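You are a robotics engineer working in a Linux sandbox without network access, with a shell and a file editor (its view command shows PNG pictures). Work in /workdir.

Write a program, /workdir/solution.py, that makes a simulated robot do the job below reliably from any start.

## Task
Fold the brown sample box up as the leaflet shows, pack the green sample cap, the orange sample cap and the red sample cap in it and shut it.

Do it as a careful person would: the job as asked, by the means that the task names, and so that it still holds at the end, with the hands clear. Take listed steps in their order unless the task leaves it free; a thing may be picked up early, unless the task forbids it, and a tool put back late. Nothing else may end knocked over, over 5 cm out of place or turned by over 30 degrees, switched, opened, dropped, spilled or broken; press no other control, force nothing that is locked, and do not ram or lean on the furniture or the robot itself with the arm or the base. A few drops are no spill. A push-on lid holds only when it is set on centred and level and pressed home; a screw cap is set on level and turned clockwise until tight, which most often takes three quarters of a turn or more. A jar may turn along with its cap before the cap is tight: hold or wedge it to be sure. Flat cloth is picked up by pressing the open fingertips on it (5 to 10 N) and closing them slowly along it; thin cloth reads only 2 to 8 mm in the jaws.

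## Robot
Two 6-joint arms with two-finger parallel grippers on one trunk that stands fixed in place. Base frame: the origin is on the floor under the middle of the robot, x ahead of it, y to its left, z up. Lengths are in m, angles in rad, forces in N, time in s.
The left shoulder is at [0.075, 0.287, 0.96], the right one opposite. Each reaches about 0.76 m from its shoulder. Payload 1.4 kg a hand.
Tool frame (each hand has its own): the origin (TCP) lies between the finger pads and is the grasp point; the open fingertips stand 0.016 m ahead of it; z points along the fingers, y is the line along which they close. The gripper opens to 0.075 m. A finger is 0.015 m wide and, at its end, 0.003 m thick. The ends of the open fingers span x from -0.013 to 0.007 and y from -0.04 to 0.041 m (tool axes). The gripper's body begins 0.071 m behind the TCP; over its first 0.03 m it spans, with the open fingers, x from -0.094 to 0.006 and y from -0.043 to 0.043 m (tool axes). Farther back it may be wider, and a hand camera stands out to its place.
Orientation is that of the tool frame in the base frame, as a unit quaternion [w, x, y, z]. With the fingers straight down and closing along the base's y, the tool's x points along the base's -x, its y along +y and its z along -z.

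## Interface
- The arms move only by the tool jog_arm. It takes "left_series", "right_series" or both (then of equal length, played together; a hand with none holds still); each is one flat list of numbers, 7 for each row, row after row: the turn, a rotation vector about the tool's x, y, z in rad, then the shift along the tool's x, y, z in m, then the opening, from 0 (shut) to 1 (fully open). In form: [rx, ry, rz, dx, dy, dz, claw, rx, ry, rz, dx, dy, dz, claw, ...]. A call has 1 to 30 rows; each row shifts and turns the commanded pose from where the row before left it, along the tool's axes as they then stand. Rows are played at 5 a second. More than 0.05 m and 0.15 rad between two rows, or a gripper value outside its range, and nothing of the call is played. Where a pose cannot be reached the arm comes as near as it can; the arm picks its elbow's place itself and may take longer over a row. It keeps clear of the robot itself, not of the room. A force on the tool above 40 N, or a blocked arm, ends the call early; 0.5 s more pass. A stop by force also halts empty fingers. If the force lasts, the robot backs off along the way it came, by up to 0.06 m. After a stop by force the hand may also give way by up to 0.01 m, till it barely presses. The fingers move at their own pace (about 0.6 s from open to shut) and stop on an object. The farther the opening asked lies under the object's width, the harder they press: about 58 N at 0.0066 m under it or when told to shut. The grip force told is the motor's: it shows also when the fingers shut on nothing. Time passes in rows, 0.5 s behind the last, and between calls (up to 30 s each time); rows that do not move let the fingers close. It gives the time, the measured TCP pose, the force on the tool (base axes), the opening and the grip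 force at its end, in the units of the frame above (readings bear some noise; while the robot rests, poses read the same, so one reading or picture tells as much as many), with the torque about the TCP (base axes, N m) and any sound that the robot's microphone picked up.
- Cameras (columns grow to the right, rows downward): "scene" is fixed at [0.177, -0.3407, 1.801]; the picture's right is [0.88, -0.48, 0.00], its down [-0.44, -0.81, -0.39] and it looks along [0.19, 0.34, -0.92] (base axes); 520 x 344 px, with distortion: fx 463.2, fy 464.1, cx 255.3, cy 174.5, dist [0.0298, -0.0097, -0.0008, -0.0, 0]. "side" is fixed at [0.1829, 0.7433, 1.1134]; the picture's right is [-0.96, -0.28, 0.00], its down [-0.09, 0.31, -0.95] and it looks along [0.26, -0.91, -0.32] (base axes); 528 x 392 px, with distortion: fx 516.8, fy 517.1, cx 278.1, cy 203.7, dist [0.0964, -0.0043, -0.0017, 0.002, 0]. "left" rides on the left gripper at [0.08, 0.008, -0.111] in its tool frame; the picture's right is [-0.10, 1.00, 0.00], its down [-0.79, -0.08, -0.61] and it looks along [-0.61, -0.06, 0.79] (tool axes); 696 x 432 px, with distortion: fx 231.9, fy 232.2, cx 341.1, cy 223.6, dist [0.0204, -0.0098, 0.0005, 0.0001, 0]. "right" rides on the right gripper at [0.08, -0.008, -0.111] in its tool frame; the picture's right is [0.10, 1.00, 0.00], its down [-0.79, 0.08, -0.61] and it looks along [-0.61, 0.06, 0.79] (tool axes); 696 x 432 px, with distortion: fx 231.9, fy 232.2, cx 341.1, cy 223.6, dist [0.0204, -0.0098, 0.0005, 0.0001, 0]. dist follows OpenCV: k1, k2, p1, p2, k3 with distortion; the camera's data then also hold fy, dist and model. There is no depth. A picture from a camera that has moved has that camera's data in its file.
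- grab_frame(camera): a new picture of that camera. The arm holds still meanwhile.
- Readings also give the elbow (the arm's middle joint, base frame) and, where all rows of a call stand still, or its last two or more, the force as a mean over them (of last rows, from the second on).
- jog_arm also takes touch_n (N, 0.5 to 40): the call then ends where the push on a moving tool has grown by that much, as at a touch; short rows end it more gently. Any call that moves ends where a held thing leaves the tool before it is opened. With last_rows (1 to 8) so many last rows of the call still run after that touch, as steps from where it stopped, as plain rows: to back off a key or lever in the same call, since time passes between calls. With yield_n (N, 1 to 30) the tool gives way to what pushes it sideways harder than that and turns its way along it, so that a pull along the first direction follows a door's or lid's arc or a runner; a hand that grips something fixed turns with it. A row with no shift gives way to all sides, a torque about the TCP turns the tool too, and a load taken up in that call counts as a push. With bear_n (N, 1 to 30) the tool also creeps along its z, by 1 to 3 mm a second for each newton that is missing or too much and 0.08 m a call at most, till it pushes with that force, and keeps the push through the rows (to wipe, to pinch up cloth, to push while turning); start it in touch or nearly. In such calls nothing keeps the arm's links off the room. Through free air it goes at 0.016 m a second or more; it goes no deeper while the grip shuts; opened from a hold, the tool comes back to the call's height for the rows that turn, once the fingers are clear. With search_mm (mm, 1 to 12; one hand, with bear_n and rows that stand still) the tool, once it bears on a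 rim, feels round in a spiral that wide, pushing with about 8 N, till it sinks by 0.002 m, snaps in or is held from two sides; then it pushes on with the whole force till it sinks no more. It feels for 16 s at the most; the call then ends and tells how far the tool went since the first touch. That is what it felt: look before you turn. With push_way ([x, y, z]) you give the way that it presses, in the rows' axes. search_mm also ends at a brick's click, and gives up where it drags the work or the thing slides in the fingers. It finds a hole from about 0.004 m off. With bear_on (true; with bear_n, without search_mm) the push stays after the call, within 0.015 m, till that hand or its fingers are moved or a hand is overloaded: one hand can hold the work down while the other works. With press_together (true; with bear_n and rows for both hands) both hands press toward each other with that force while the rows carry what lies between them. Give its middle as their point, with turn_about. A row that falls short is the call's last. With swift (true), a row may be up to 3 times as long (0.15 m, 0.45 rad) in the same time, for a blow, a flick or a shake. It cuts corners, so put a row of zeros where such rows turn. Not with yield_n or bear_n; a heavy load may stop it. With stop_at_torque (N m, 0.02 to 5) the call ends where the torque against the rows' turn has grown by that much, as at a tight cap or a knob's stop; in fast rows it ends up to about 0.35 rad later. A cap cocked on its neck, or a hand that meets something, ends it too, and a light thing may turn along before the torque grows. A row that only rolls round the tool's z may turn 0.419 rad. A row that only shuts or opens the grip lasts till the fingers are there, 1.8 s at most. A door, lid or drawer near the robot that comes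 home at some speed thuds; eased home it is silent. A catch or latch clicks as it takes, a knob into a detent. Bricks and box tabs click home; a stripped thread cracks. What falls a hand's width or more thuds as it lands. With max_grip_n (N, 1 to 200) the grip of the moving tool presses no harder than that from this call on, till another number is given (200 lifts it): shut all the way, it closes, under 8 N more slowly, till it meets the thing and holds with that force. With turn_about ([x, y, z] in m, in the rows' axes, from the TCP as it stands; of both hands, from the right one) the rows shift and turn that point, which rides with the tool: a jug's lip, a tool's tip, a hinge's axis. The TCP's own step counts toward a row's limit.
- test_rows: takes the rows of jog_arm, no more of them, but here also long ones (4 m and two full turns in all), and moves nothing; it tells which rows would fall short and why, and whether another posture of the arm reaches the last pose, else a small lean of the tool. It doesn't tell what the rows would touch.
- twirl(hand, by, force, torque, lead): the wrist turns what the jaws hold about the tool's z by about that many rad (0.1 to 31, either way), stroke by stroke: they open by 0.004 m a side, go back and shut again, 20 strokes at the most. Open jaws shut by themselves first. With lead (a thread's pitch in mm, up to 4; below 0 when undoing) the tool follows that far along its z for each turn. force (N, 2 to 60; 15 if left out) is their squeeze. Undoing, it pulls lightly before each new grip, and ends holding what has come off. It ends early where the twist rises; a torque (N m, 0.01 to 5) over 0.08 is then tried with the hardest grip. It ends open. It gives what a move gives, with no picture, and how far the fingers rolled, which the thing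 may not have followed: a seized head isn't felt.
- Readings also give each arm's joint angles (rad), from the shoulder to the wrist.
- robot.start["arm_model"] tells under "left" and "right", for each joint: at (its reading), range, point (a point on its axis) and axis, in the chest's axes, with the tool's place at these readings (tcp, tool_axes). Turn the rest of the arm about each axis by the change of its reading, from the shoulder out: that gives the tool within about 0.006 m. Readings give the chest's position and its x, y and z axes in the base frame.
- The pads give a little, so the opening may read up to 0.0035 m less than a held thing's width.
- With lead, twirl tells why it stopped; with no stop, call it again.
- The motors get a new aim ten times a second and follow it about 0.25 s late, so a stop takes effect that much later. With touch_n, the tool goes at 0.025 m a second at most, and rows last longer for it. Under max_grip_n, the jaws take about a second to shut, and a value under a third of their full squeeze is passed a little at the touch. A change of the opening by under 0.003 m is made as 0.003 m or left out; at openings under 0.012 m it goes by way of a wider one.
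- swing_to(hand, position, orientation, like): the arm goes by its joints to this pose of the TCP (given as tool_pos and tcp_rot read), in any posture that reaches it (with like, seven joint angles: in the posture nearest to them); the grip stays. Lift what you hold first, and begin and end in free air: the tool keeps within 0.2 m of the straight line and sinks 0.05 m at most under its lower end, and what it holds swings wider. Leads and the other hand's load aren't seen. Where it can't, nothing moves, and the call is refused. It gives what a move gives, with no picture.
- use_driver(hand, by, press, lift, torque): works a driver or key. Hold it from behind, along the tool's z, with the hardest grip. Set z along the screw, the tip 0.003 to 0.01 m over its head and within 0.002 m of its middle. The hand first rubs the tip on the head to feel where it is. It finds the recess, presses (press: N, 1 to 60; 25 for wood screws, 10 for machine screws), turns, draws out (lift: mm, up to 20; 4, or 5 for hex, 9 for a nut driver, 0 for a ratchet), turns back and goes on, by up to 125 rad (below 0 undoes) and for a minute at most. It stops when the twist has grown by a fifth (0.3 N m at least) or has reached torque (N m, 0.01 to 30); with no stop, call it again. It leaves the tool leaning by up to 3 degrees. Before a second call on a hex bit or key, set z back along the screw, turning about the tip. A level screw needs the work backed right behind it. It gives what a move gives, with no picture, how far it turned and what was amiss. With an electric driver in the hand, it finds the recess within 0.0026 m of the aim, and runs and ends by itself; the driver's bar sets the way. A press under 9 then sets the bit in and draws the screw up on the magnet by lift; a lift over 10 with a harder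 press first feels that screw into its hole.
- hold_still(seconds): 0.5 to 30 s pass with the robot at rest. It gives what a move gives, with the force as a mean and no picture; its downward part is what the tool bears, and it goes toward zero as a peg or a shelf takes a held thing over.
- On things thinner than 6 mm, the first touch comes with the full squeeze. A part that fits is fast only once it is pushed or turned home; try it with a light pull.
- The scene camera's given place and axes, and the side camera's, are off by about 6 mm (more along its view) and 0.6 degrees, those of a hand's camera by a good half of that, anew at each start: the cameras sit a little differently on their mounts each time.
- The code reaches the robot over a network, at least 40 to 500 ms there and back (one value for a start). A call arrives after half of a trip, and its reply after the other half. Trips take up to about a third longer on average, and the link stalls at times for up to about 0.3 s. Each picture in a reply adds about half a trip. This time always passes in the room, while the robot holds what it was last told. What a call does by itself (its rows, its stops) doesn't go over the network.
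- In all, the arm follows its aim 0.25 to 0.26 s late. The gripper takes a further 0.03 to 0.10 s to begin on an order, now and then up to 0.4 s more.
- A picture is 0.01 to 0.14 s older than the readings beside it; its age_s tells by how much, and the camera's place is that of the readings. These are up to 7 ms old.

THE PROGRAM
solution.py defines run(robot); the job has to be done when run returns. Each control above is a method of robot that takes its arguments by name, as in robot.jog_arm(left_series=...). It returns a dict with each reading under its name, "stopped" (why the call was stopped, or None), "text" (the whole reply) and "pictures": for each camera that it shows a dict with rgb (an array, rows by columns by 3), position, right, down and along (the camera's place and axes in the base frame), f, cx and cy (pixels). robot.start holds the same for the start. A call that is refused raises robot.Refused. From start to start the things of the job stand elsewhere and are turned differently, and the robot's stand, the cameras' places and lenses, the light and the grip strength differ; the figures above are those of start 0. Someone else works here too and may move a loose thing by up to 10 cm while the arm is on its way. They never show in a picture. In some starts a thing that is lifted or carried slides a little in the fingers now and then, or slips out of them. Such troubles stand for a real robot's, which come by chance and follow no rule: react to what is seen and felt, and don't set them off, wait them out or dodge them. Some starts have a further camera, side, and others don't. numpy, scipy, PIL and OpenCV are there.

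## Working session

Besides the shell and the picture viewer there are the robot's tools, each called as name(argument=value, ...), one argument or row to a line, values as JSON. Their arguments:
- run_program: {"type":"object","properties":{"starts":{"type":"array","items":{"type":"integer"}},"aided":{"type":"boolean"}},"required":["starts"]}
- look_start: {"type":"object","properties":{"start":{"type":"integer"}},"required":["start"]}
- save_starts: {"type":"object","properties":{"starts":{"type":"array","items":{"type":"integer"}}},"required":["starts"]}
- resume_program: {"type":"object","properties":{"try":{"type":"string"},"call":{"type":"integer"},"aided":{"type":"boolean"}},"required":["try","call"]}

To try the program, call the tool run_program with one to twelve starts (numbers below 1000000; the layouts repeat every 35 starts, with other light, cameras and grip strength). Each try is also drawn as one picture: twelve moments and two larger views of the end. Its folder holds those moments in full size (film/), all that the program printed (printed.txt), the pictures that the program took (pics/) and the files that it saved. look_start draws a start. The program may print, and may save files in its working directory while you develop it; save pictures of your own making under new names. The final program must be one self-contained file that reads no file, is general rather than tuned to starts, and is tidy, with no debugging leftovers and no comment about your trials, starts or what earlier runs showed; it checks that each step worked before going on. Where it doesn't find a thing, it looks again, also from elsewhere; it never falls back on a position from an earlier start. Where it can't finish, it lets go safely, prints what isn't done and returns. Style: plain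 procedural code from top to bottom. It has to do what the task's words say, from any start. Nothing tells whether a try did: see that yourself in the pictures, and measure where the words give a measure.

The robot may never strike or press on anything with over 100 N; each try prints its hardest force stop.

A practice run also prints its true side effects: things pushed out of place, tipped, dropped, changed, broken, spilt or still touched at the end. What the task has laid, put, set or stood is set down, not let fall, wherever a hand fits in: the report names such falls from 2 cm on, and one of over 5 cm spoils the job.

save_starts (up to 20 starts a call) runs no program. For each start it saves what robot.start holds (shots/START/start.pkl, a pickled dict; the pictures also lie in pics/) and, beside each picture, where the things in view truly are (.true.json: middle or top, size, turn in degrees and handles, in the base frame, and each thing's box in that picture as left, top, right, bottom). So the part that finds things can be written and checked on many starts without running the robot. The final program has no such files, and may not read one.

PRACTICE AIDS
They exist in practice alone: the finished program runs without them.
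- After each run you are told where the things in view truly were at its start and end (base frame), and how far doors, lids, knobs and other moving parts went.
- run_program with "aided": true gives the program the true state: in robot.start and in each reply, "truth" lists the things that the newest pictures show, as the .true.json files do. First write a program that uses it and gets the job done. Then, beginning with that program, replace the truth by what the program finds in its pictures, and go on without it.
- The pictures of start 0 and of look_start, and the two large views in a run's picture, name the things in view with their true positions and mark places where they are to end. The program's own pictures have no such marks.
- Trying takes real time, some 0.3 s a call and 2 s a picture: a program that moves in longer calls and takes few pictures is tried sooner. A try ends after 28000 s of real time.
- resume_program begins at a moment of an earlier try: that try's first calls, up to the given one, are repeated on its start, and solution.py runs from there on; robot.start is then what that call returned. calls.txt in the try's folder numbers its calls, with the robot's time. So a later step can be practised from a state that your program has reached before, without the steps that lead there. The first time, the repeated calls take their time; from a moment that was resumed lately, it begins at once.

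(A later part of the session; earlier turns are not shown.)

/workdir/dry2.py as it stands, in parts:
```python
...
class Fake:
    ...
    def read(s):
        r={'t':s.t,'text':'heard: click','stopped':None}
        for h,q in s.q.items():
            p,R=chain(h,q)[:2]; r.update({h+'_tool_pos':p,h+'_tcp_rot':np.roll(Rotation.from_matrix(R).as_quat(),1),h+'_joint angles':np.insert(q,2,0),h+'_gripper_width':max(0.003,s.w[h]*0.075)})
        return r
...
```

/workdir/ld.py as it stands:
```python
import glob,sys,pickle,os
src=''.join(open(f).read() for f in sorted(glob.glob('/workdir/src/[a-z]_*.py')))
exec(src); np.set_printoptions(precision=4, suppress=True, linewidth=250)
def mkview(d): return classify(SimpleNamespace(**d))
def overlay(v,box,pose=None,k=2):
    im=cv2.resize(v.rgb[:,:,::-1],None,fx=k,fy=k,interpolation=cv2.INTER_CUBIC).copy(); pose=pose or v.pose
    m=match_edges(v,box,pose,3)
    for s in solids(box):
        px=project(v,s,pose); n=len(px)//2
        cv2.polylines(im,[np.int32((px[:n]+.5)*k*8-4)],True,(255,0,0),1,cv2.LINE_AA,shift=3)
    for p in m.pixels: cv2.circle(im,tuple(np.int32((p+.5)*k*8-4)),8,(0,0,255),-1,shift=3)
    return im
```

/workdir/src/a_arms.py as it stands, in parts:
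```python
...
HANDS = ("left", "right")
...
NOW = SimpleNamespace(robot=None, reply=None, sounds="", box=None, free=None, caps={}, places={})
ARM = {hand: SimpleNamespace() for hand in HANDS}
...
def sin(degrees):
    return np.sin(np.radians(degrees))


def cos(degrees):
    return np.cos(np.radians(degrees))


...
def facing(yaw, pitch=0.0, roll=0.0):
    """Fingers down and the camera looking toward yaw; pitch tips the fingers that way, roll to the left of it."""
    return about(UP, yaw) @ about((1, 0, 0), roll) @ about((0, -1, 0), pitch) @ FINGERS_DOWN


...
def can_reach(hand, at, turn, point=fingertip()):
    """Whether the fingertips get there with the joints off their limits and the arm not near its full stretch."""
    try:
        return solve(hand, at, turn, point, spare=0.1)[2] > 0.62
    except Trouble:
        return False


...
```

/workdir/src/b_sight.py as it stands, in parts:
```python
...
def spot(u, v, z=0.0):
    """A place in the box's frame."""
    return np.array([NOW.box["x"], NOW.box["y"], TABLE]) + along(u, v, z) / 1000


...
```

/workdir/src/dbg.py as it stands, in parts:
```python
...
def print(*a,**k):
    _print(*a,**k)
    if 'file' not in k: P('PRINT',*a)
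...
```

```bash
cd /workdir && for n in 7 29; do grep -E "SURVEY|PRINT|MOVE|cap |## state.*step|end|places|!!" runs/060_start$n/out.txt | cut -c1-170; echo; done
```

```text
## state 0 t0 real0 step finding the things
  cap green 16 [0.5089 0.3853] [ 2.6 10.5]
  cap orange 16 [ 0.3641 -0.1573] [3.8 1.9]
  cap red 16 [ 0.4641 -0.2681] [ 9.7 -2.9]
places {'pivot': [0.43, 0.007], 'front': [0.42, 0.014, 98.0], 'lid': [0.422, 0.0, 98.0], 'left side': [0.41, -0.035, 166.0], 'left wing': [0.46, -0.07, 150.0], 'right sid
## state 36 t63 real93 step the sides
MOVE CAP green [0.5089 0.3853] -> [0.372 0.46 ]
  cap green 1 [0.5077 0.3724] [ 1.4 -2.5]
MOVE CAP orange [ 0.3641 -0.1573] -> [ 0.604 -0.284]
  cap orange 1 [ 0.3681 -0.159 ] [7.8 0.2]
MOVE CAP red [ 0.4641 -0.2681] -> [ 0.492 -0.288]
  cap red 1 [ 0.4648 -0.2634] [10.4  1.8]
SURVEY 0.428 0.057 280.9  box[-1 -1 0.2]
SURVEY 0.456 0.043 257.1  box[-0 -1 0.1]
SURVEY 0.476 0.030 233.2  box[0 -1 -0.3]
SURVEY 0.482 0.025 212.5  box[0 -0 -0.2]
SURVEY 0.407 0.039 201.0  box[0 -1 0.0]
SURVEY 0.408 0.039 199.4  box[-1 -0 0.2]
SURVEY 0.408 0.039 199.1  box[-0 -0 0.0]
SURVEY 0.409 0.039 198.8  box[-0 -0 0.1]
SURVEY 0.408 0.039 198.6 LS23 box[-1 -1 0.2]
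SURVEY 0.406 0.041 198.6 LS89 LFE-15 LBE-15 box[0 -1 0.3]
SURVEY 0.407 -0.035 166.1 LS89 LFE-15 LBE-15 box[0 -0 0.2]
SURVEY 0.408 -0.032 166.3 LS89 RS21 LFE-15 LBE-14 box[0 1 -0.2]
SURVEY 0.413 -0.028 165.8 LS89 RS87 LFE-15 RFE-13 LBE-14 RBE-16 box[1 1 0.1]
## state 212 t363 real517 step the ears
SURVEY 0.396 -0.032 169.7 LS89 RS86(79) LFE58(55) RFE-13 LBE-14 RBE-15 box[1 -1 0.2]
SURVEY 0.397 -0.034 170.5 LS89 RS86(79) LFE90(86) RFE-14 LBE-14 RBE-15 box[1 -1 0.2]
SURVEY 0.398 -0.037 171.7 LS90 RS85(79) LFE90(86) RFE-14 LBE87 RBE-15 box[1 -1 -0.1]
SURVEY 0.410 0.034 194.4 LS90 RS84(79) LFE90(86) RFE-14 LBE87 RBE-15 box[-1 -2 0.2]
SURVEY 0.399 0.042 189.7 LS89(80) RS85(88) LFE90(71) RFE64(55) LBE87 RBE-15 box[1 1 0.0]
SURVEY 0.399 0.044 190.0 LS88(80) RS86(88) LFE90(71) RFE91(88) LBE87 RBE-14 box[1 0 0.0]
SURVEY 0.408 0.040 193.5 LS88(80) RS86 LFE90(71) RFE92(88) LBE87 RBE-14 box[0 -0 0.0]
SURVEY 0.410 0.044 191.7 LS87(80) RS87 LFE90(71) RFE92(88) LBE87 RBE91 box[1 -0 0.2]
PRINT The box is folded, packed and shut.
## state 349 t657 real1050 end

## state 0 t0 real0 step finding the things
  cap green 17 [0.4777 0.2182] [7.  2.2]
  cap orange 17 [ 0.3064 -0.297 ] [-0.3  4.1]
  cap red 17 [ 0.4155 -0.3933] [-0.1 -2.3]
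places {'pivot': [0.378, -0.025], 'front': [0.418, -0.05, 98.0], 'lid': [0.358, -0.05, 98.0], 'left side': [0.41, -0.065, 166.0], 'left wing': [0.43, -0.1, 150.0], 'right
## state 36 t71 real103 step the sides
MOVE CAP green [0.4777 0.2182] -> [0.316 0.412]
  cap green 1 [0.4758 0.221 ] [5.2 5. ]
MOVE CAP orange [ 0.3064 -0.297 ] -> [ 0.276 -0.348]
  cap orange 1 [ 0.3061 -0.2968] [-0.6  4.2]
SURVEY 0.350 -0.057 37.1  box[-1 -0 0.1]
SURVEY 0.364 -0.061 55.5  box[-1 -0 0.0]
SURVEY 0.371 -0.065 69.6  box[-1 -0 -0.2]
SURVEY 0.379 -0.067 81.1  box[-2 -0 -0.2]
SURVEY 0.388 -0.068 92.1  box[-1 -0 0.1]
SURVEY 0.399 -0.066 102.9  box[-1 0 0.0]
SURVEY 0.408 -0.062 117.2  box[-1 0 -0.1]
SURVEY 0.422 -0.053 135.0  box[-1 0 0.1]
SURVEY 0.427 -0.028 164.2  box[-1 0 0.1]
SURVEY 0.409 0.036 192.6  box[-0 -0 -0.0]
SURVEY 0.410 0.031 192.5  box[-1 -1 -0.1]
SURVEY 0.414 0.033 193.0 LS2 box[-1 -1 0.1]
SURVEY 0.413 0.033 192.9 LS20 box[-2 -1 -0.0]
SURVEY 0.420 0.027 192.7 LS91(88) LFE-15 LBE-14 box[-2 -1 -0.1]
SURVEY 0.411 -0.068 166.0 LS91 LFE-15 LBE-14 box[-2 0 0.4]
SURVEY 0.413 -0.063 166.3 LS91 LFE-15 LBE-14 box[-2 1 0.0]
SURVEY 0.414 -0.057 166.5 LS90 RS2 LFE-15 LBE-14 box[-2 2 -0.1]
SURVEY 0.412 -0.060 166.5 LS90 RS23 LFE-15 LBE-14 box[-2 2 0.1]
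SURVEY 0.413 -0.058 165.7 LS90 RS89 LFE-15 RFE-14 LBE-14 RBE-15 box[-1 1 0.3]
## state 268 t495 real728 step the ears
SURVEY 0.404 -0.063 169.1 LS90 RS88(82) LFE85 RFE-14 LBE-14 RBE-15 box[-2 -0 0.1]
SURVEY 0.403 -0.067 169.1 LS90 RS87(82) LFE85 RFE-15 LBE87 RBE-15 box[-2 -0 0.1]
SURVEY 0.410 0.032 194.4 LS90 RS86(82) LFE85 RFE-15 LBE87 RBE-15 box[-1 -2 0.2]
SURVEY 0.403 0.037 194.4 LS89(84) RS87 LFE85 RFE89 LBE87 RBE-15 box[-1 0 0.1]
SURVEY 0.402 0.041 194.8 LS89(84) RS88 LFE85 RFE89 LBE87 RBE91(86) box[1 0 0.1]
PRINT The box is folded, packed and shut.
## state 356 t705 real1105 end
```

```bash
cd /workdir && awk '/step the ears/{f=1} f' runs/060_start7/out.txt | cut -c1-150 | head -110
```

```text
## state 212 t363 real517 step the ears
come:3           t365 l[1 -65 76] e[1 -5 -2] w0 F[5 1 -0] r[49 319 173] e[-6 -6 3] w0 F[0 -0 -2]  box[1 1 0.1]
hover:3          t367 l[8 -61 10] e[8 -1 -5] w0 F[-0 0 2]  box[1 1 0.1]
hover:4          t368 l[3 -60 17] e[3 -0 2] w0 F[1 -0 -2]  box[1 1 0.1]
press:3          t371 l[1 -63 3] e[1 -3 0] w0 F[4 -1 12]  box[1 1 0.1]
come:3           t373 r[-92 105 81] e[4 -2 -3] w40 F[5 3 0]  box[1 1 0.1]
hover:3          t374 r[-96 100 54] e[-0 -6 0] w40 F[-0 -0 2]  box[1 1 0.1]
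hover:4          t376 r[-98 103 54] e[-2 -3 -0] w40 F[-1 -2 0]  box[1 1 0.1]
take:3           t377 r[-94 109 23] e[2 2 -1] w40 F[-0 -1 2]  box[1 1 0.1]
take:4           t379 r[-93 104 22] e[3 -2 -2] w2 F[0 -1 2] RS85 LFE1 box[1 2 -0.2]
fold_ear:12      t386 r[-67 69 31] e[-31 -15 7] w12 F[-10 -8 -3] LS93 RS79 LFE95 RBE-14 BW5 box[13 16 16.0] z7 tilt5
fold_ear:14      t397 r[-51 75 23] e[14 7 -1] w4 F[10 7 0] LS94 RS79 LFE94 box[18 9 4.3] z2 tilt1
leave:2          t398 r[-71 66 75] e[-6 -4 1] w30 F[1 -0 -0] RS79 LFE55 box[18 8 4.4]
lift_off:1       t400 l[-11 -57 91] e[-11 3 13] w0 F[1 0 -1] RS79 LFE55 box[17 7 4.2]
rise:5           t401 l[-1 -59 103] e[-1 1 3] w0 F[1 0 -2] RS79 LFE55 box[17 7 4.2]
rise:5           t402 r[-67 71 97] e[-2 1 -3] w30 F[0 1 -2] RS79 LFE55 box[17 7 4.2]
survey:12        t405 l[111 -131 137] e[-4 2 7] w0 F[-4 0 1] r[45 160 129] e[4 2 -1] w0 F[-3 -3 0] RS79 LFE55 box[17 7 4.2]
  measure v47 hits281 share0.89 0.6s LS89 RS86(79) LFE58(55) RFE-13 LBE-14 RBE-15
SURVEY 0.396 -0.032 169.7 LS89 RS86(79) LFE58(55) RFE-13 LBE-14 RBE-15 box[1 -1 0.2]
## state 231 t405 real599 survey
come:3           t408 l[-3 -62 77] e[-3 -2 -1] w0 F[4 -1 0] r[57 312 168] e[-4 -1 -2] w0 F[-3 -1 0] RS79 LFE55 box[1 -1 0.2]
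hover:3          t410 l[-1 -58 14] e[-1 2 -1] w0 F[-1 -0 2] RS79 LFE55 box[1 -1 0.2]
hover:4          t411 l[2 -58 13] e[2 2 -2] w0 F[-5 1 -1] RS79 LFE55 box[1 -1 0.2]
press:3          t413 l[-4 -61 5] e[-4 -1 2] w0 F[3 -1 9] RS79 LFE55 box[1 -1 0.2]
come:3           t416 r[-77 73 84] e[4 -0 0] w40 F[5 2 -2] RS79 LFE55 box[1 -1 0.2]
hover:3          t417 r[-75 72 53] e[6 -2 -1] w40 F[-0 0 2] RS79 LFE55 box[1 -1 0.2]
hover:4          t419 r[-78 75 52] e[3 1 -2] w40 F[4 2 1] RS79 LFE55 box[1 -1 0.2]
take:3           t420 r[-82 75 22] e[-1 1 -2] w40 F[-0 -1 2] RS79 LFE55 box[1 -1 0.2]
take:4           t423 r[-82 75 22] e[-1 1 -2] w2 F[-0 -0 3] RS79 box[1 -1 0.2]
fold_ear:12      t427 r[-32 87 21] e[4 3 -3] w2 F[-4 -3 -3] LS91 RS79 LFE148 box[5 1 -1.7]
fold_ear:14      t439 r[-70 70 20] e[-5 1 -4] w2 F[3 3 0] LS91 RS79 LFE87 box[-0 1 0.9]
leave:2          t440 r[-79 62 81] e[-14 -7 7] w30 F[0 1 -1] RS79 LFE86 box[-0 1 0.9]
lift_off:1       t442 l[-13 -57 91] e[-13 3 13] w0 F[1 1 -2] RS79 LFE86 box[0 1 1.1]
rise:5           t443 l[-6 -59 108] e[-6 1 8] w0 F[1 1 -2] RS79 box[0 1 1.1]
rise:5           t444 r[-73 66 101] e[-8 -3 1] w30 F[1 -0 -2] RS79 box[0 1 1.1]
survey:12        t447 l[111 -142 134] e[5 -3 4] w0 F[-4 0 0] r[51 160 131] e[-2 4 1] w0 F[-3 -2 0] RS79 box[0 1 1.0]
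  measure v49 hits265 share0.88 0.5s LS89 RS86(79) LFE90(86) RFE-14 LBE-14 RBE-15
SURVEY 0.397 -0.034 170.5 LS89 RS86(79) LFE90(86) RFE-14 LBE-14 RBE-15 box[1 -1 0.2]
## state 250 t447 real678 survey
come:3           t450 l[-7 -61 83] e[-7 -1 5] w0 F[5 -1 0] r[57 313 175] e[-9 2 5] w0 F[0 -1 -3] RS79 LFE86 box[1 -1 0.3]
hover:3          t452 l[-1 -60 18] e[-1 -0 3] w0 F[-0 0 2] RS79 LFE86 box[1 -1 0.3]
hover:4          t453 l[0 -60 16] e[0 -0 1] w0 F[-0 -0 2] RS79 LFE86 box[1 -1 0.3]
press:3          t455 l[1 -61 4] e[1 -1 1] w0 F[1 -2 11] RS79 LFE86 box[1 -1 0.3]
come:3           t460 r[94 107 79] e[-2 6 -5] w40 F[1 -0 2] RS79 LFE86 box[1 -1 0.3]
hover:3          t462 r[97 106 49] e[0 5 -5] w40 F[-1 0 2] RS79 LFE86 box[1 -1 0.3]
hover:4          t463 r[93 94 60] e[-4 -7 6] w40 F[-0 1 -2] RS79 LFE86 box[1 -1 0.3]
take:3           t464 r[96 100 24] e[-0 -0 -0] w40 F[-0 -0 2] RS79 LFE86 box[1 -1 0.3]
take:4           t467 r[94 92 24] e[-2 -9 -0] w2 F[-0 -0 2] RS79 LFE86 LBE18 box[1 -1 0.6]
fold_ear:12      t471 r[25 86 25] e[-10 2 1] w2 F[1 1 1] LS92 RS79 LFE86 LBE148 box[-3 2 2.0] z2 tilt1
fold_ear:14      t483 r[59 69 22] e[-5 0 -2] w2 F[-4 -2 -0] LS92 RS79 LFE86 LBE88 box[-1 2 1.1]
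leave:2          t484 r[58 63 73] e[-6 -7 -1] w30 F[1 0 -1] RS79 LFE86 LBE88 box[-1 2 1.1]
lift_off:1       t486 l[-14 -55 91] e[-14 5 13] w0 F[1 -2 -1] RS79 LFE86 LBE88 box[-1 2 1.1]
rise:5           t486 l[-7 -57 104] e[-7 3 4] w0 F[0 -1 -1] RS79 LFE86 box[-1 2 1.1]
rise:5           t488 r[62 65 98] e[-3 -4 -2] w30 F[0 0 -2] RS79 LFE86 box[-1 2 1.1]
survey:12        t491 l[107 -142 133] e[3 -3 3] w0 F[-4 1 0] r[53 159 129] e[-2 2 -1] w0 F[-3 -2 0] RS79 LFE86 box[-1 2 1.1]
  measure v51 hits285 share0.90 0.5s LS90 RS85(79) LFE90(86) RFE-14 LBE87 RBE-15
SURVEY 0.398 -0.037 171.7 LS90 RS85(79) LFE90(86) RFE-14 LBE87 RBE-15 box[1 -1 -0.1]
## state 269 t491 real758 survey
come:3           t494 r[-3 102 80] e[-3 -0 -2] w30 F[2 3 -1] l[170 -345 174] e[0 1 4] w0 F[-3 -1 2] RS79 LFE86 box[1 -1 -0.0]
hover:3          t495 r[-1 104 51] e[-1 2 -1] w30 F[-1 0 2] RS79 LFE86 box[1 -1 -0.0]
hover:4          t497 r[2 103 47] e[2 1 -5] w30 F[-4 -1 -0] RS79 LFE86 box[1 -1 -0.0]
take:3           t498 r[-0 102 24] e[-0 0 2] w30 F[-0 0 1] RS79 LFE86 box[1 -1 -0.0]
take:4           t500 r[-1 102 24] e[-1 -0 2] w2 F[0 1 2] RS79 LFE86 box[2 0 0.6]
carry_stroke:16  t503 r[-42 19 29] e[-3 -3 5] w2 F[6 5 0] RS79 LFE86 box[-2 -74 22.7] z3 tilt1
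leave:2          t504 r[-6 101 69] e[-6 -1 -5] w30 F[0 1 -1] RS79 LFE86 box[-1 -1 0.7]
rise:5           t505 r[-2 101 94] e[-2 -1 -6] w30 F[0 0 -1] RS79 LFE86 box[-1 -1 0.7]
survey:12        t508 l[45 -152 127] e[3 6 -3] w0 F[-0 -0 2] r[115 135 130] e[0 2 0] w0 F[-4 -2 0] RS79 LFE86 box[-1 -1 0.6]
  measure v53 hits298 share0.93 0.5s LS90 RS84(79) LFE90(86) RFE-14 LBE87 RBE-15
SURVEY 0.410 0.034 194.4 LS90 RS84(79) LFE90(86) RFE-14 LBE87 RBE-15 box[-1 -2 0.2]
## state 280 t508 real785 survey
come:3           t510 r[-1 64 83] e[-1 4 5] w0 F[6 1 -1] l[47 -317 175] e[-6 2 5] w0 F[-0 0 -2] RS79 LFE86 box[-1 -2 0.2]
hover:3          t512 r[-2 61 20] e[-2 1 5] w0 F[-0 -0 2] RS79 LFE86 box[-1 -2 0.2]
hover:4          t514 r[1 61 12] e[1 1 -3] w0 F[1 -0 2] RS79 LFE86 box[-1 -2 0.2]
press:3          t516 r[-2 61 5] e[-2 1 2] w0 F[-0 1 10] RS79 LFE86 box[-1 -2 0.2]
come:3           t518 l[-100 -101 88] e[-4 7 4] w40 F[4 -3 -0] LS88 RS79 LFE86 box[-1 -2 0.2]
hover:3          t519 l[-95 -105 52] e[1 3 -2] w40 F[-0 0 2] LS88 RS79 LFE86 box[-1 -2 0.2]
hover:4          t521 l[-96 -108 51] e[-0 -0 -3] w40 F[-3 3 -0] LS88 RS79 LFE86 box[-1 -2 0.2]
take:3           t522 l[-94 -108 23] e[2 -1 -1] w40 F[-1 -0 2] LS88 RS79 LFE86 box[-1 -2 0.2]
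take:4           t524 l[-95 -102 23] e[1 6 -1] w2 F[1 -0 3] LS88 RS89 LFE86 RFE0 box[-1 -2 0.2]
fold_ear:12      t531 l[-66 -67 33] e[-31 19 9] w13 F[-9 8 -4] LS85 RS92 LFE64 RFE95 BW2 box[6 -15 -11.8] z6 tilt3
fold_ear:14      t542 l[-56 -70 30] e[9 1 6] w3 F[8 -7 0] LS84 RS93 LFE71 RFE93 box[12 -11 -5.5] z4 tilt2
leave:2          t544 l[-73 -62 90] e[-8 9 16] w30 F[-0 -0 0] LS80 RS88 LFE71 RFE55 box[11 -10 -4.9]
lift_off:1       t545 r[-9 54 83] e[-9 -6 5] w0 F[1 -0 -1] LS80 RS88 LFE71 RFE55 box[10 -10 -4.7]
rise:5           t546 l[-65 -68 110] e[-0 3 10] w30 F[-0 -0 -3] LS80 RS88 LFE71 RFE55 box[10 -10 -4.7]
rise:5           t547 r[-2 56 98] e[-2 -4 -2] w0 F[-0 -1 -2] LS80 RS88 LFE71 RFE55 box[10 -10 -4.7]
survey:12        t551 l[40 -158 134] e[-1 -0 4] w0 F[-3 2 0] r[115 131 131] e[-1 -1 1] w0 F[-4 -0 0] LS80 RS88 LFE71 RFE55 box[10 -10 -4.7]
  measure v55 hits276 share0.88 0.5s LS89(80) RS85(88) LFE90(71) RFE64(55) LBE87 RBE-15
SURVEY 0.399 0.042 189.7 LS89(80) RS85(88) LFE90(71) RFE64(55) LBE87 RBE-15 box[1 1 0.0]
## state 299 t551 real866 survey
come:3           t553 r[-3 61 76] e[-3 1 -2] w0 F[4 2 0] l[71 -297 175] e[3 7 5] w0 F[0 1 -3] LS80 RS88 LFE71 RFE55 box[1 1 0.0]
hover:3          t555 r[0 58 14] e[0 -2 -1] w0 F[-1 0 2] LS80 RS88 LFE71 RFE55 box[1 1 0.0]
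hover:4          t556 r[-2 59 14] e[-2 -1 -1] w0 F[-2 -1 -0] LS80 RS88 LFE71 RFE55 box[1 1 0.0]
press:3          t558 r[2 61 4] e[2 1 1] w0 F[-1 0 12] LS80 RS88 LFE71 RFE55 box[1 1 0.0]
come:3           t561 l[-85 -62 91] e[-8 12 7] w40 F[6 -4 -1] LS80 RS88 LFE71 RFE55 box[1 1 0.0]
hover:3          t563 l[-75 -72 54] e[3 2 -0] w40 F[-0 0 1] LS80 RS88 LFE71 RFE55 box[1 1 0.0]
hover:4          t564 l[-85 -65 64] e[-8 8 10] w40 F[5 -4 -0] LS80 RS88 LFE71 RFE55 box[1 1 0.0]
take:3           t565 l[-77 -74 25] e[1 -1 1] w40 F[-0 0 2] LS80 RS88 LFE71 RFE55 box[1 1 0.0]
take:4           t568 l[-74 -76 21] e[3 -2 -3] w2 F[2 -0 3] LS80 RS88 LFE71 box[1 0 0.1]
fold_ear:12      t572 l[-34 -89 23] e[2 -3 -1] w2 F[-4 3 -3] LS80 RS90 LFE71 RFE149 box[4 -1 1.6] z2 tilt1
fold_ear:14      t584 l[-63 -75 20] e[2 -4 -4] w2 F[5 -4 -2] LS80 RS91 LFE71 RFE88 box[1 -2 0.4]
leave:2          t586 l[-65 -73 84] e[0 -2 10] w30 F[1 0 -0] LS80 RS88 LFE71 RFE88 box[0 -2 0.2]
lift_off:1       t588 r[-8 56 85] e[-8 -4 7] w0 F[1 -0 -2] LS80 RS88 LFE71 RFE88 box[1 -1 0.2]
rise:5           t588 l[-62 -76 101] e[3 -5 1] w30 F[1 0 -2] LS80 RS88 LFE71 box[1 -1 0.2]
rise:5           t589 r[-5 60 98] e[-5 -0 -2] w0 F[0 -1 -2] LS80 RS88 LFE71 box[1 -1 0.2]
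survey:12        t593 l[51 -157 132] e[-3 -1 2] w0 F[-3 2 0] r[105 140 128] e[1 1 -2] w0 F[-4 -1 0] LS80 RS88 LFE71 box[1 -1 0.3]
  measure v57 hits271 share0.89 0.4s LS88(80) RS86(88) LFE90(71) RFE91(88) LBE87 RBE-14
SURVEY 0.399 0.044 190.0 LS88(80) RS86(88) LFE90(71) RFE91(88) LBE87 RBE-14 box[1 0 0.0]
## state 318 t593 real944 survey
come:3           t596 l[9 -108 80] e[9 -6 -2] w30 F[5 -4 -0] r[183 346 169] e[1 -2 -1] w0 F[-3 0 0] LS80 RS88 LFE71 RFE88 box[1 0 -0.0]
hover:3          t598 l[1 -103 49] e[1 -1 -3] w30 F[-1 -0 2] LS80 RS88 LFE71 RFE88 box[1 0 -0.0]
```

```bash
cd /workdir && grep -E "drag_stroke|SURVEY" runs/060_start29/out.txt | cut -c1-170 | head -44
```

```text
drag_stroke:20   t124 l[98 68 50] e[-8 -2 7] w0 F[-1 6 -0] r[-6 -70 47] e[-0 1 4] w0 F[-6 2 1]  box[0 -0 -0.0]
drag_stroke:21   t125 l[100 67 21] e[-6 -4 8] w0 F[0 -0 1] r[-4 -69 17] e[2 2 4] w0 F[0 -1 1]  box[0 -0 -0.0]
drag_stroke:22   t127 l[97 69 6] e[-9 -2 3] w0 F[-1 1 11] r[-5 -68 5] e[1 2 2] w0 F[1 -2 13]  box[0 -0 -0.0]
drag_stroke:23   t130 l[33 174 5] e[-1 -2 2] w0 F[5 -6 8] r[-82 33 5] e[-5 -1 2] w0 F[4 -5 8]  box[-61 92 -1.1]
drag_stroke:24   t132 l[38 165 56] e[5 -9 1] w0 F[1 -0 -1] r[-73 27 57] e[9 -6 2] w0 F[0 -0 -2]  box[-61 92 -1.1]
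SURVEY 0.350 -0.057 37.1  box[-1 -0 0.1]
drag_stroke:20   t139 l[136 29 48] e[1 1 5] w0 F[-2 5 1] r[-42 -30 42] e[-6 -2 -1] w0 F[-4 -0 1]  box[-1 -0 0.1]
drag_stroke:21   t141 l[136 26 19] e[0 -2 6] w0 F[-0 -0 2] r[-33 -28 14] e[2 -0 1] w0 F[0 -1 2]  box[-1 -0 0.1]
drag_stroke:22   t143 l[135 27 6] e[-1 -1 3] w0 F[0 -1 11] r[-34 -27 4] e[1 1 1] w0 F[2 -2 13]  box[-1 -0 0.1]
drag_stroke:23   t146 l[52 95 5] e[7 -5 2] w0 F[7 -3 8] r[17 -69 4] e[-20 12 1] w0 F[-10 1 10]  box[7 -12 18.5]
drag_stroke:24   t147 l[56 90 55] e[4 -5 -1] w0 F[-1 -1 -2] r[21 -71 55] e[4 -2 2] w0 F[-0 -0 -2]  box[7 -12 18.5]
SURVEY 0.364 -0.061 55.5  box[-1 -0 0.0]
drag_stroke:20   t156 l[141 5 48] e[1 6 5] w0 F[-0 5 -1] r[-49 3 42] e[-9 2 -1] w0 F[-4 2 -0]  box[-1 -0 0.2]
drag_stroke:21   t157 l[140 -2 19] e[-0 -1 6] w0 F[-0 -1 2] r[-40 1 14] e[-0 0 1] w0 F[0 -1 2]  box[-1 -0 0.0]
drag_stroke:22   t159 l[138 -0 5] e[-2 -0 2] w0 F[1 -2 11] r[-39 1 4] e[1 0 1] w0 F[-1 -0 11]  box[-1 -0 0.0]
drag_stroke:23   t162 l[77 85 5] e[8 -8 2] w0 F[6 -6 9] r[-10 -57 3] e[-16 18 0] w0 F[-10 4 10]  box[-1 -9 13.8]
drag_stroke:24   t164 l[78 77 57] e[0 -8 2] w0 F[-1 2 -1] r[-4 -61 55] e[6 -4 2] w0 F[-1 -0 -1]  box[-1 -8 13.9]
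SURVEY 0.371 -0.065 69.6  box[-1 -0 -0.2]
drag_stroke:20   t172 l[138 -18 47] e[0 4 4] w0 F[-0 5 0] r[-41 26 45] e[-4 4 2] w0 F[0 1 1]  box[-1 -0 -0.2]
drag_stroke:21   t174 l[136 -23 20] e[-1 -0 7] w0 F[-0 -0 1] r[-35 24 15] e[2 2 2] w0 F[0 -0 2]  box[-1 -0 -0.2]
drag_stroke:22   t176 l[135 -21 5] e[-2 1 2] w0 F[-1 -1 10] r[-35 24 5] e[3 2 2] w0 F[1 -2 11]  box[-1 -0 -0.2]
drag_stroke:23   t179 l[97 70 5] e[6 -11 2] w0 F[4 -6 9] r[-22 -43 4] e[-11 24 1] w0 F[-7 7 10]  box[-1 -9 11.3]
drag_stroke:24   t180 l[97 63 57] e[-0 -7 2] w0 F[-0 1 -2] r[-19 -46 54] e[3 -4 -0] w0 F[-1 -0 -2]  box[-0 -9 11.5]
SURVEY 0.379 -0.067 81.1  box[-2 -0 -0.2]
drag_stroke:20   t189 l[133 -39 49] e[2 0 6] w0 F[1 5 -1] r[-34 43 44] e[-3 4 1] w0 F[-0 0 2]  box[-2 -0 -0.2]
drag_stroke:21   t190 l[130 -41 20] e[-1 -1 7] w0 F[-1 -0 2] r[-28 38 15] e[3 -1 2] w0 F[0 -1 2]  box[-2 -0 -0.2]
drag_stroke:22   t192 l[130 -37 5] e[-1 2 2] w0 F[-0 -1 9] r[-28 41 4] e[3 2 1] w0 F[0 -1 10]  box[-2 -0 -0.2]
drag_stroke:23   t195 l[110 58 6] e[4 -12 3] w0 F[4 -6 9] r[-31 -29 3] e[-7 25 0] w0 F[-6 8 10]  box[-1 -10 11.0]
drag_stroke:24   t197 l[107 48 55] e[-3 -9 -0] w0 F[-0 1 -2] r[-27 -35 53] e[3 -6 -0] w0 F[-1 1 -1]  box[-1 -10 11.0]
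SURVEY 0.388 -0.068 92.1  box[-1 -0 0.1]
drag_stroke:20   t205 l[123 -52 44] e[1 2 1] w0 F[2 5 0] r[-23 57 44] e[-1 3 1] w0 F[-0 -1 1]  box[-1 -0 0.1]
drag_stroke:21   t207 l[120 -56 20] e[-2 -2 7] w0 F[-0 -0 1] r[-21 53 15] e[1 -1 2] w0 F[-0 -1 2]  box[-1 -0 0.1]
drag_stroke:22   t209 l[121 -53 5] e[-1 1 2] w0 F[-0 -0 8] r[-20 53 5] e[2 -0 2] w0 F[0 -0 11]  box[-1 -0 0.1]
drag_stroke:23   t212 l[121 47 5] e[2 -10 2] w0 F[2 -6 7] r[-32 -12 3] e[0 28 0] w0 F[-5 9 11]  box[0 -11 10.7]
drag_stroke:24   t213 l[118 41 57] e[-3 -7 1] w0 F[-0 0 -1] r[-30 -21 54] e[2 -9 1] w0 F[-1 1 -1]  box[0 -11 10.7]
SURVEY 0.399 -0.066 102.9  box[-1 0 0.0]
drag_stroke:20   t221 l[114 -64 48] e[4 2 5] w0 F[3 4 0] r[-12 72 46] e[-1 6 3] w0 F[0 -1 1]  box[-1 0 -0.1]
drag_stroke:21   t223 l[110 -68 20] e[-1 -1 7] w0 F[-0 -0 2] r[-8 66 16] e[2 -0 3] w0 F[0 -0 2]  box[-1 0 -0.1]
drag_stroke:22   t225 l[111 -65 5] e[0 1 2] w0 F[-2 -0 10] r[-7 67 4] e[4 0 1] w0 F[-0 0 10]  box[-1 0 -0.1]
drag_stroke:23   t228 l[128 33 5] e[0 -12 2] w0 F[-0 -7 9] r[-36 5 3] e[3 27 0] w0 F[-3 10 12]  box[1 -11 14.2]
drag_stroke:24   t229 l[124 26 56] e[-4 -7 1] w0 F[0 1 -1] r[-35 -4 52] e[1 -8 -1] w0 F[-1 0 -2]  box[1 -11 14.2]
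SURVEY 0.408 -0.062 117.2  box[-1 0 -0.1]
drag_stroke:20   t238 l[97 -77 46] e[5 2 3] w0 F[4 2 -1] r[7 83 46] e[-0 4 3] w0 F[1 0 1]  box[-1 0 -0.0]
drag_stroke:21   t239 l[92 -80 18] e[-1 -1 5] w0 F[-0 -0 2] r[9 78 15] e[2 -1 2] w0 F[-1 -0 2]  box[-1 0 -0.0]
```

```bash
cd /workdir && cat > t.py <<'EOF'
exec(open('ld.py').read())
for h in HANDS: ARM[h].error=np.zeros(17)
for (x,y,yaw) in ((0.41,-0.035,166),(0.422,-0.025,170),(0.41,-0.065,166)):
  NOW.box=dict(x=x,y=y,yaw=yaw); hand='right'; side=1
  for end in (-1,1):
    hinge=np.array([end*63.2,side*101.5]); s=''
    for angle in (0,15,30,45,60,75,90,105,120,135,147):
        way=np.array([end*cos(angle),-side*sin(angle)])
        ok=[p for p in range(-20,31,2) if can_reach(hand,spot(*hinge+33*way,24),facing(yaw+np.degrees(np.arctan2(*way[::-1])),p))]
        s+=f' {angle}:{ok[0]}..{ok[-1]}' if ok else f' {angle}:--'
    print(x,y,yaw,end,s)
EOF
python3 t.py; for n in 0 29; do grep -E "fold_ear:12|take:4" runs/060_start$n/out.txt | cut -c1-150; done
```

```text
0.41 -0.035 166 -1  0:-10..30 15:-8..30 30:-6..30 45:-6..30 60:-8..30 75:-12..30 90:-18..30 105:-20..30 120:-20..30 135:-20..30 147:-20..20
0.41 -0.035 166 1  0:-20..-14 15:-20..14 30:-20..30 45:-20..30 60:-20..30 75:-20..30 90:-20..30 105:-20..30 120:-20..30 135:-20..30 147:-20..30
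0.422 -0.025 170 -1  0:-4..30 15:-2..30 30:0..30 45:-2..30 60:-2..30 75:-6..30 90:-12..30 105:-20..30 120:-20..30 135:-20..30 147:-20..14
0.422 -0.025 170 1  0:-- 15:-20..4 30:-20..28 45:-20..30 60:-20..30 75:-20..30 90:-20..30 105:-20..30 120:-20..30 135:-20..30 147:-20..30
0.41 -0.065 166 -1  0:-12..30 15:-10..30 30:-8..30 45:-10..30 60:-12..30 75:-16..30 90:-20..30 105:-20..30 120:-20..30 135:-20..30 147:-20..14
0.41 -0.065 166 1  0:-- 15:-20..8 30:-20..28 45:-20..30 60:-20..30 75:-20..30 90:-20..30 105:-20..30 120:-20..30 135:-20..30 147:-20..30
take:4           t434 r[-0 101 21] e[-0 -1 -1] w2 F[-2 -0 3]  box[-2 2 0.2]
take:4           t549 r[-95 104 25] e[1 -2 1] w2 F[0 -1 2] LFE-0 box[-1 3 -0.3]
fold_ear:12      t556 r[-35 92 24] e[0 8 -0] w2 F[-4 -2 -2] LS93 RS86 LFE146 box[5 9 0.4]
take:4           t601 r[94 96 24] e[-3 -6 -0] w2 F[-0 -0 2] RS86 LFE86 LBE12 box[-1 2 0.3]
fold_ear:12      t606 r[30 86 22] e[-5 2 -2] w2 F[-1 -2 -2] LS92 RS86 LFE86 LBE147 box[-3 3 1.0]
take:4           t640 r[-0 101 23] e[-0 -1 1] w2 F[-0 0 2] LFE86 box[-1 1 0.0]
take:4           t670 l[-98 -103 22] e[-2 3 -2] w2 F[0 -0 3] RS90 LFE86 RFE-1 box[-3 -1 -0.0]
fold_ear:12      t676 l[-36 -92 22] e[-1 -8 -2] w2 F[-4 2 -3] LS84 RS93 LFE86 RFE143 box[7 -12 -3.0]
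take:4           t710 l[1 -101 21] e[1 1 -1] w2 F[-1 -0 2] LS83 RS90 LFE86 RFE83 box[-4 1 0.5]
take:4           t741 l[97 -94 23] e[1 8 -1] w2 F[-0 0 2] LS83 RFE83 RBE15 box[-3 -1 -0.3]
fold_ear:12      t746 l[26 -85 22] e[-10 -1 -2] w2 F[-3 3 -4] LS83 RS92 RFE83 RBE147 box[-4 -3 -0.4]
take:4           t391 r[2 101 20] e[2 -1 -2] w2 F[1 -0 1]  box[-2 1 -0.2]
take:4           t514 r[-93 102 23] e[3 -4 -1] w2 F[1 0 2] LFE-0 box[-1 2 -0.2]
fold_ear:12      t520 r[-32 93 23] e[3 9 -1] w2 F[-5 -3 -2] LS93 RS83 LFE146 box[11 10 1.5]
take:4           t562 r[94 91 24] e[-2 -8 0] w2 F[0 -0 2] LS87 RS82 LBE19 box[-2 -0 0.5]
fold_ear:12      t567 r[28 84 25] e[-8 1 1] w2 F[4 3 0] LS92 RS82 LBE147 box[-4 3 1.2] z1 tilt1
take:4           t599 r[2 102 21] e[2 -0 -1] w2 F[-1 0 2] RS82 box[-2 3 -0.1]
take:4           t625 l[-97 -103 25] e[-1 4 1] w2 F[0 0 2] LS87 RS89 RFE0 box[-1 -2 0.2]
fold_ear:12      t632 l[-34 -92 25] e[2 -7 1] w2 F[-4 2 -1] LS84 RS93 RFE147 box[5 -7 0.5]
take:4           t674 l[99 -97 22] e[3 7 -2] w2 F[-1 -0 2] LS84 RFE87 RBE9 box[-1 -1 -0.4]
fold_ear:12      t680 l[28 -85 22] e[-7 -0 -2] w2 F[-2 3 -2] LS84 RS92 RFE87 RBE147 box[-1 -4 -0.2]
```

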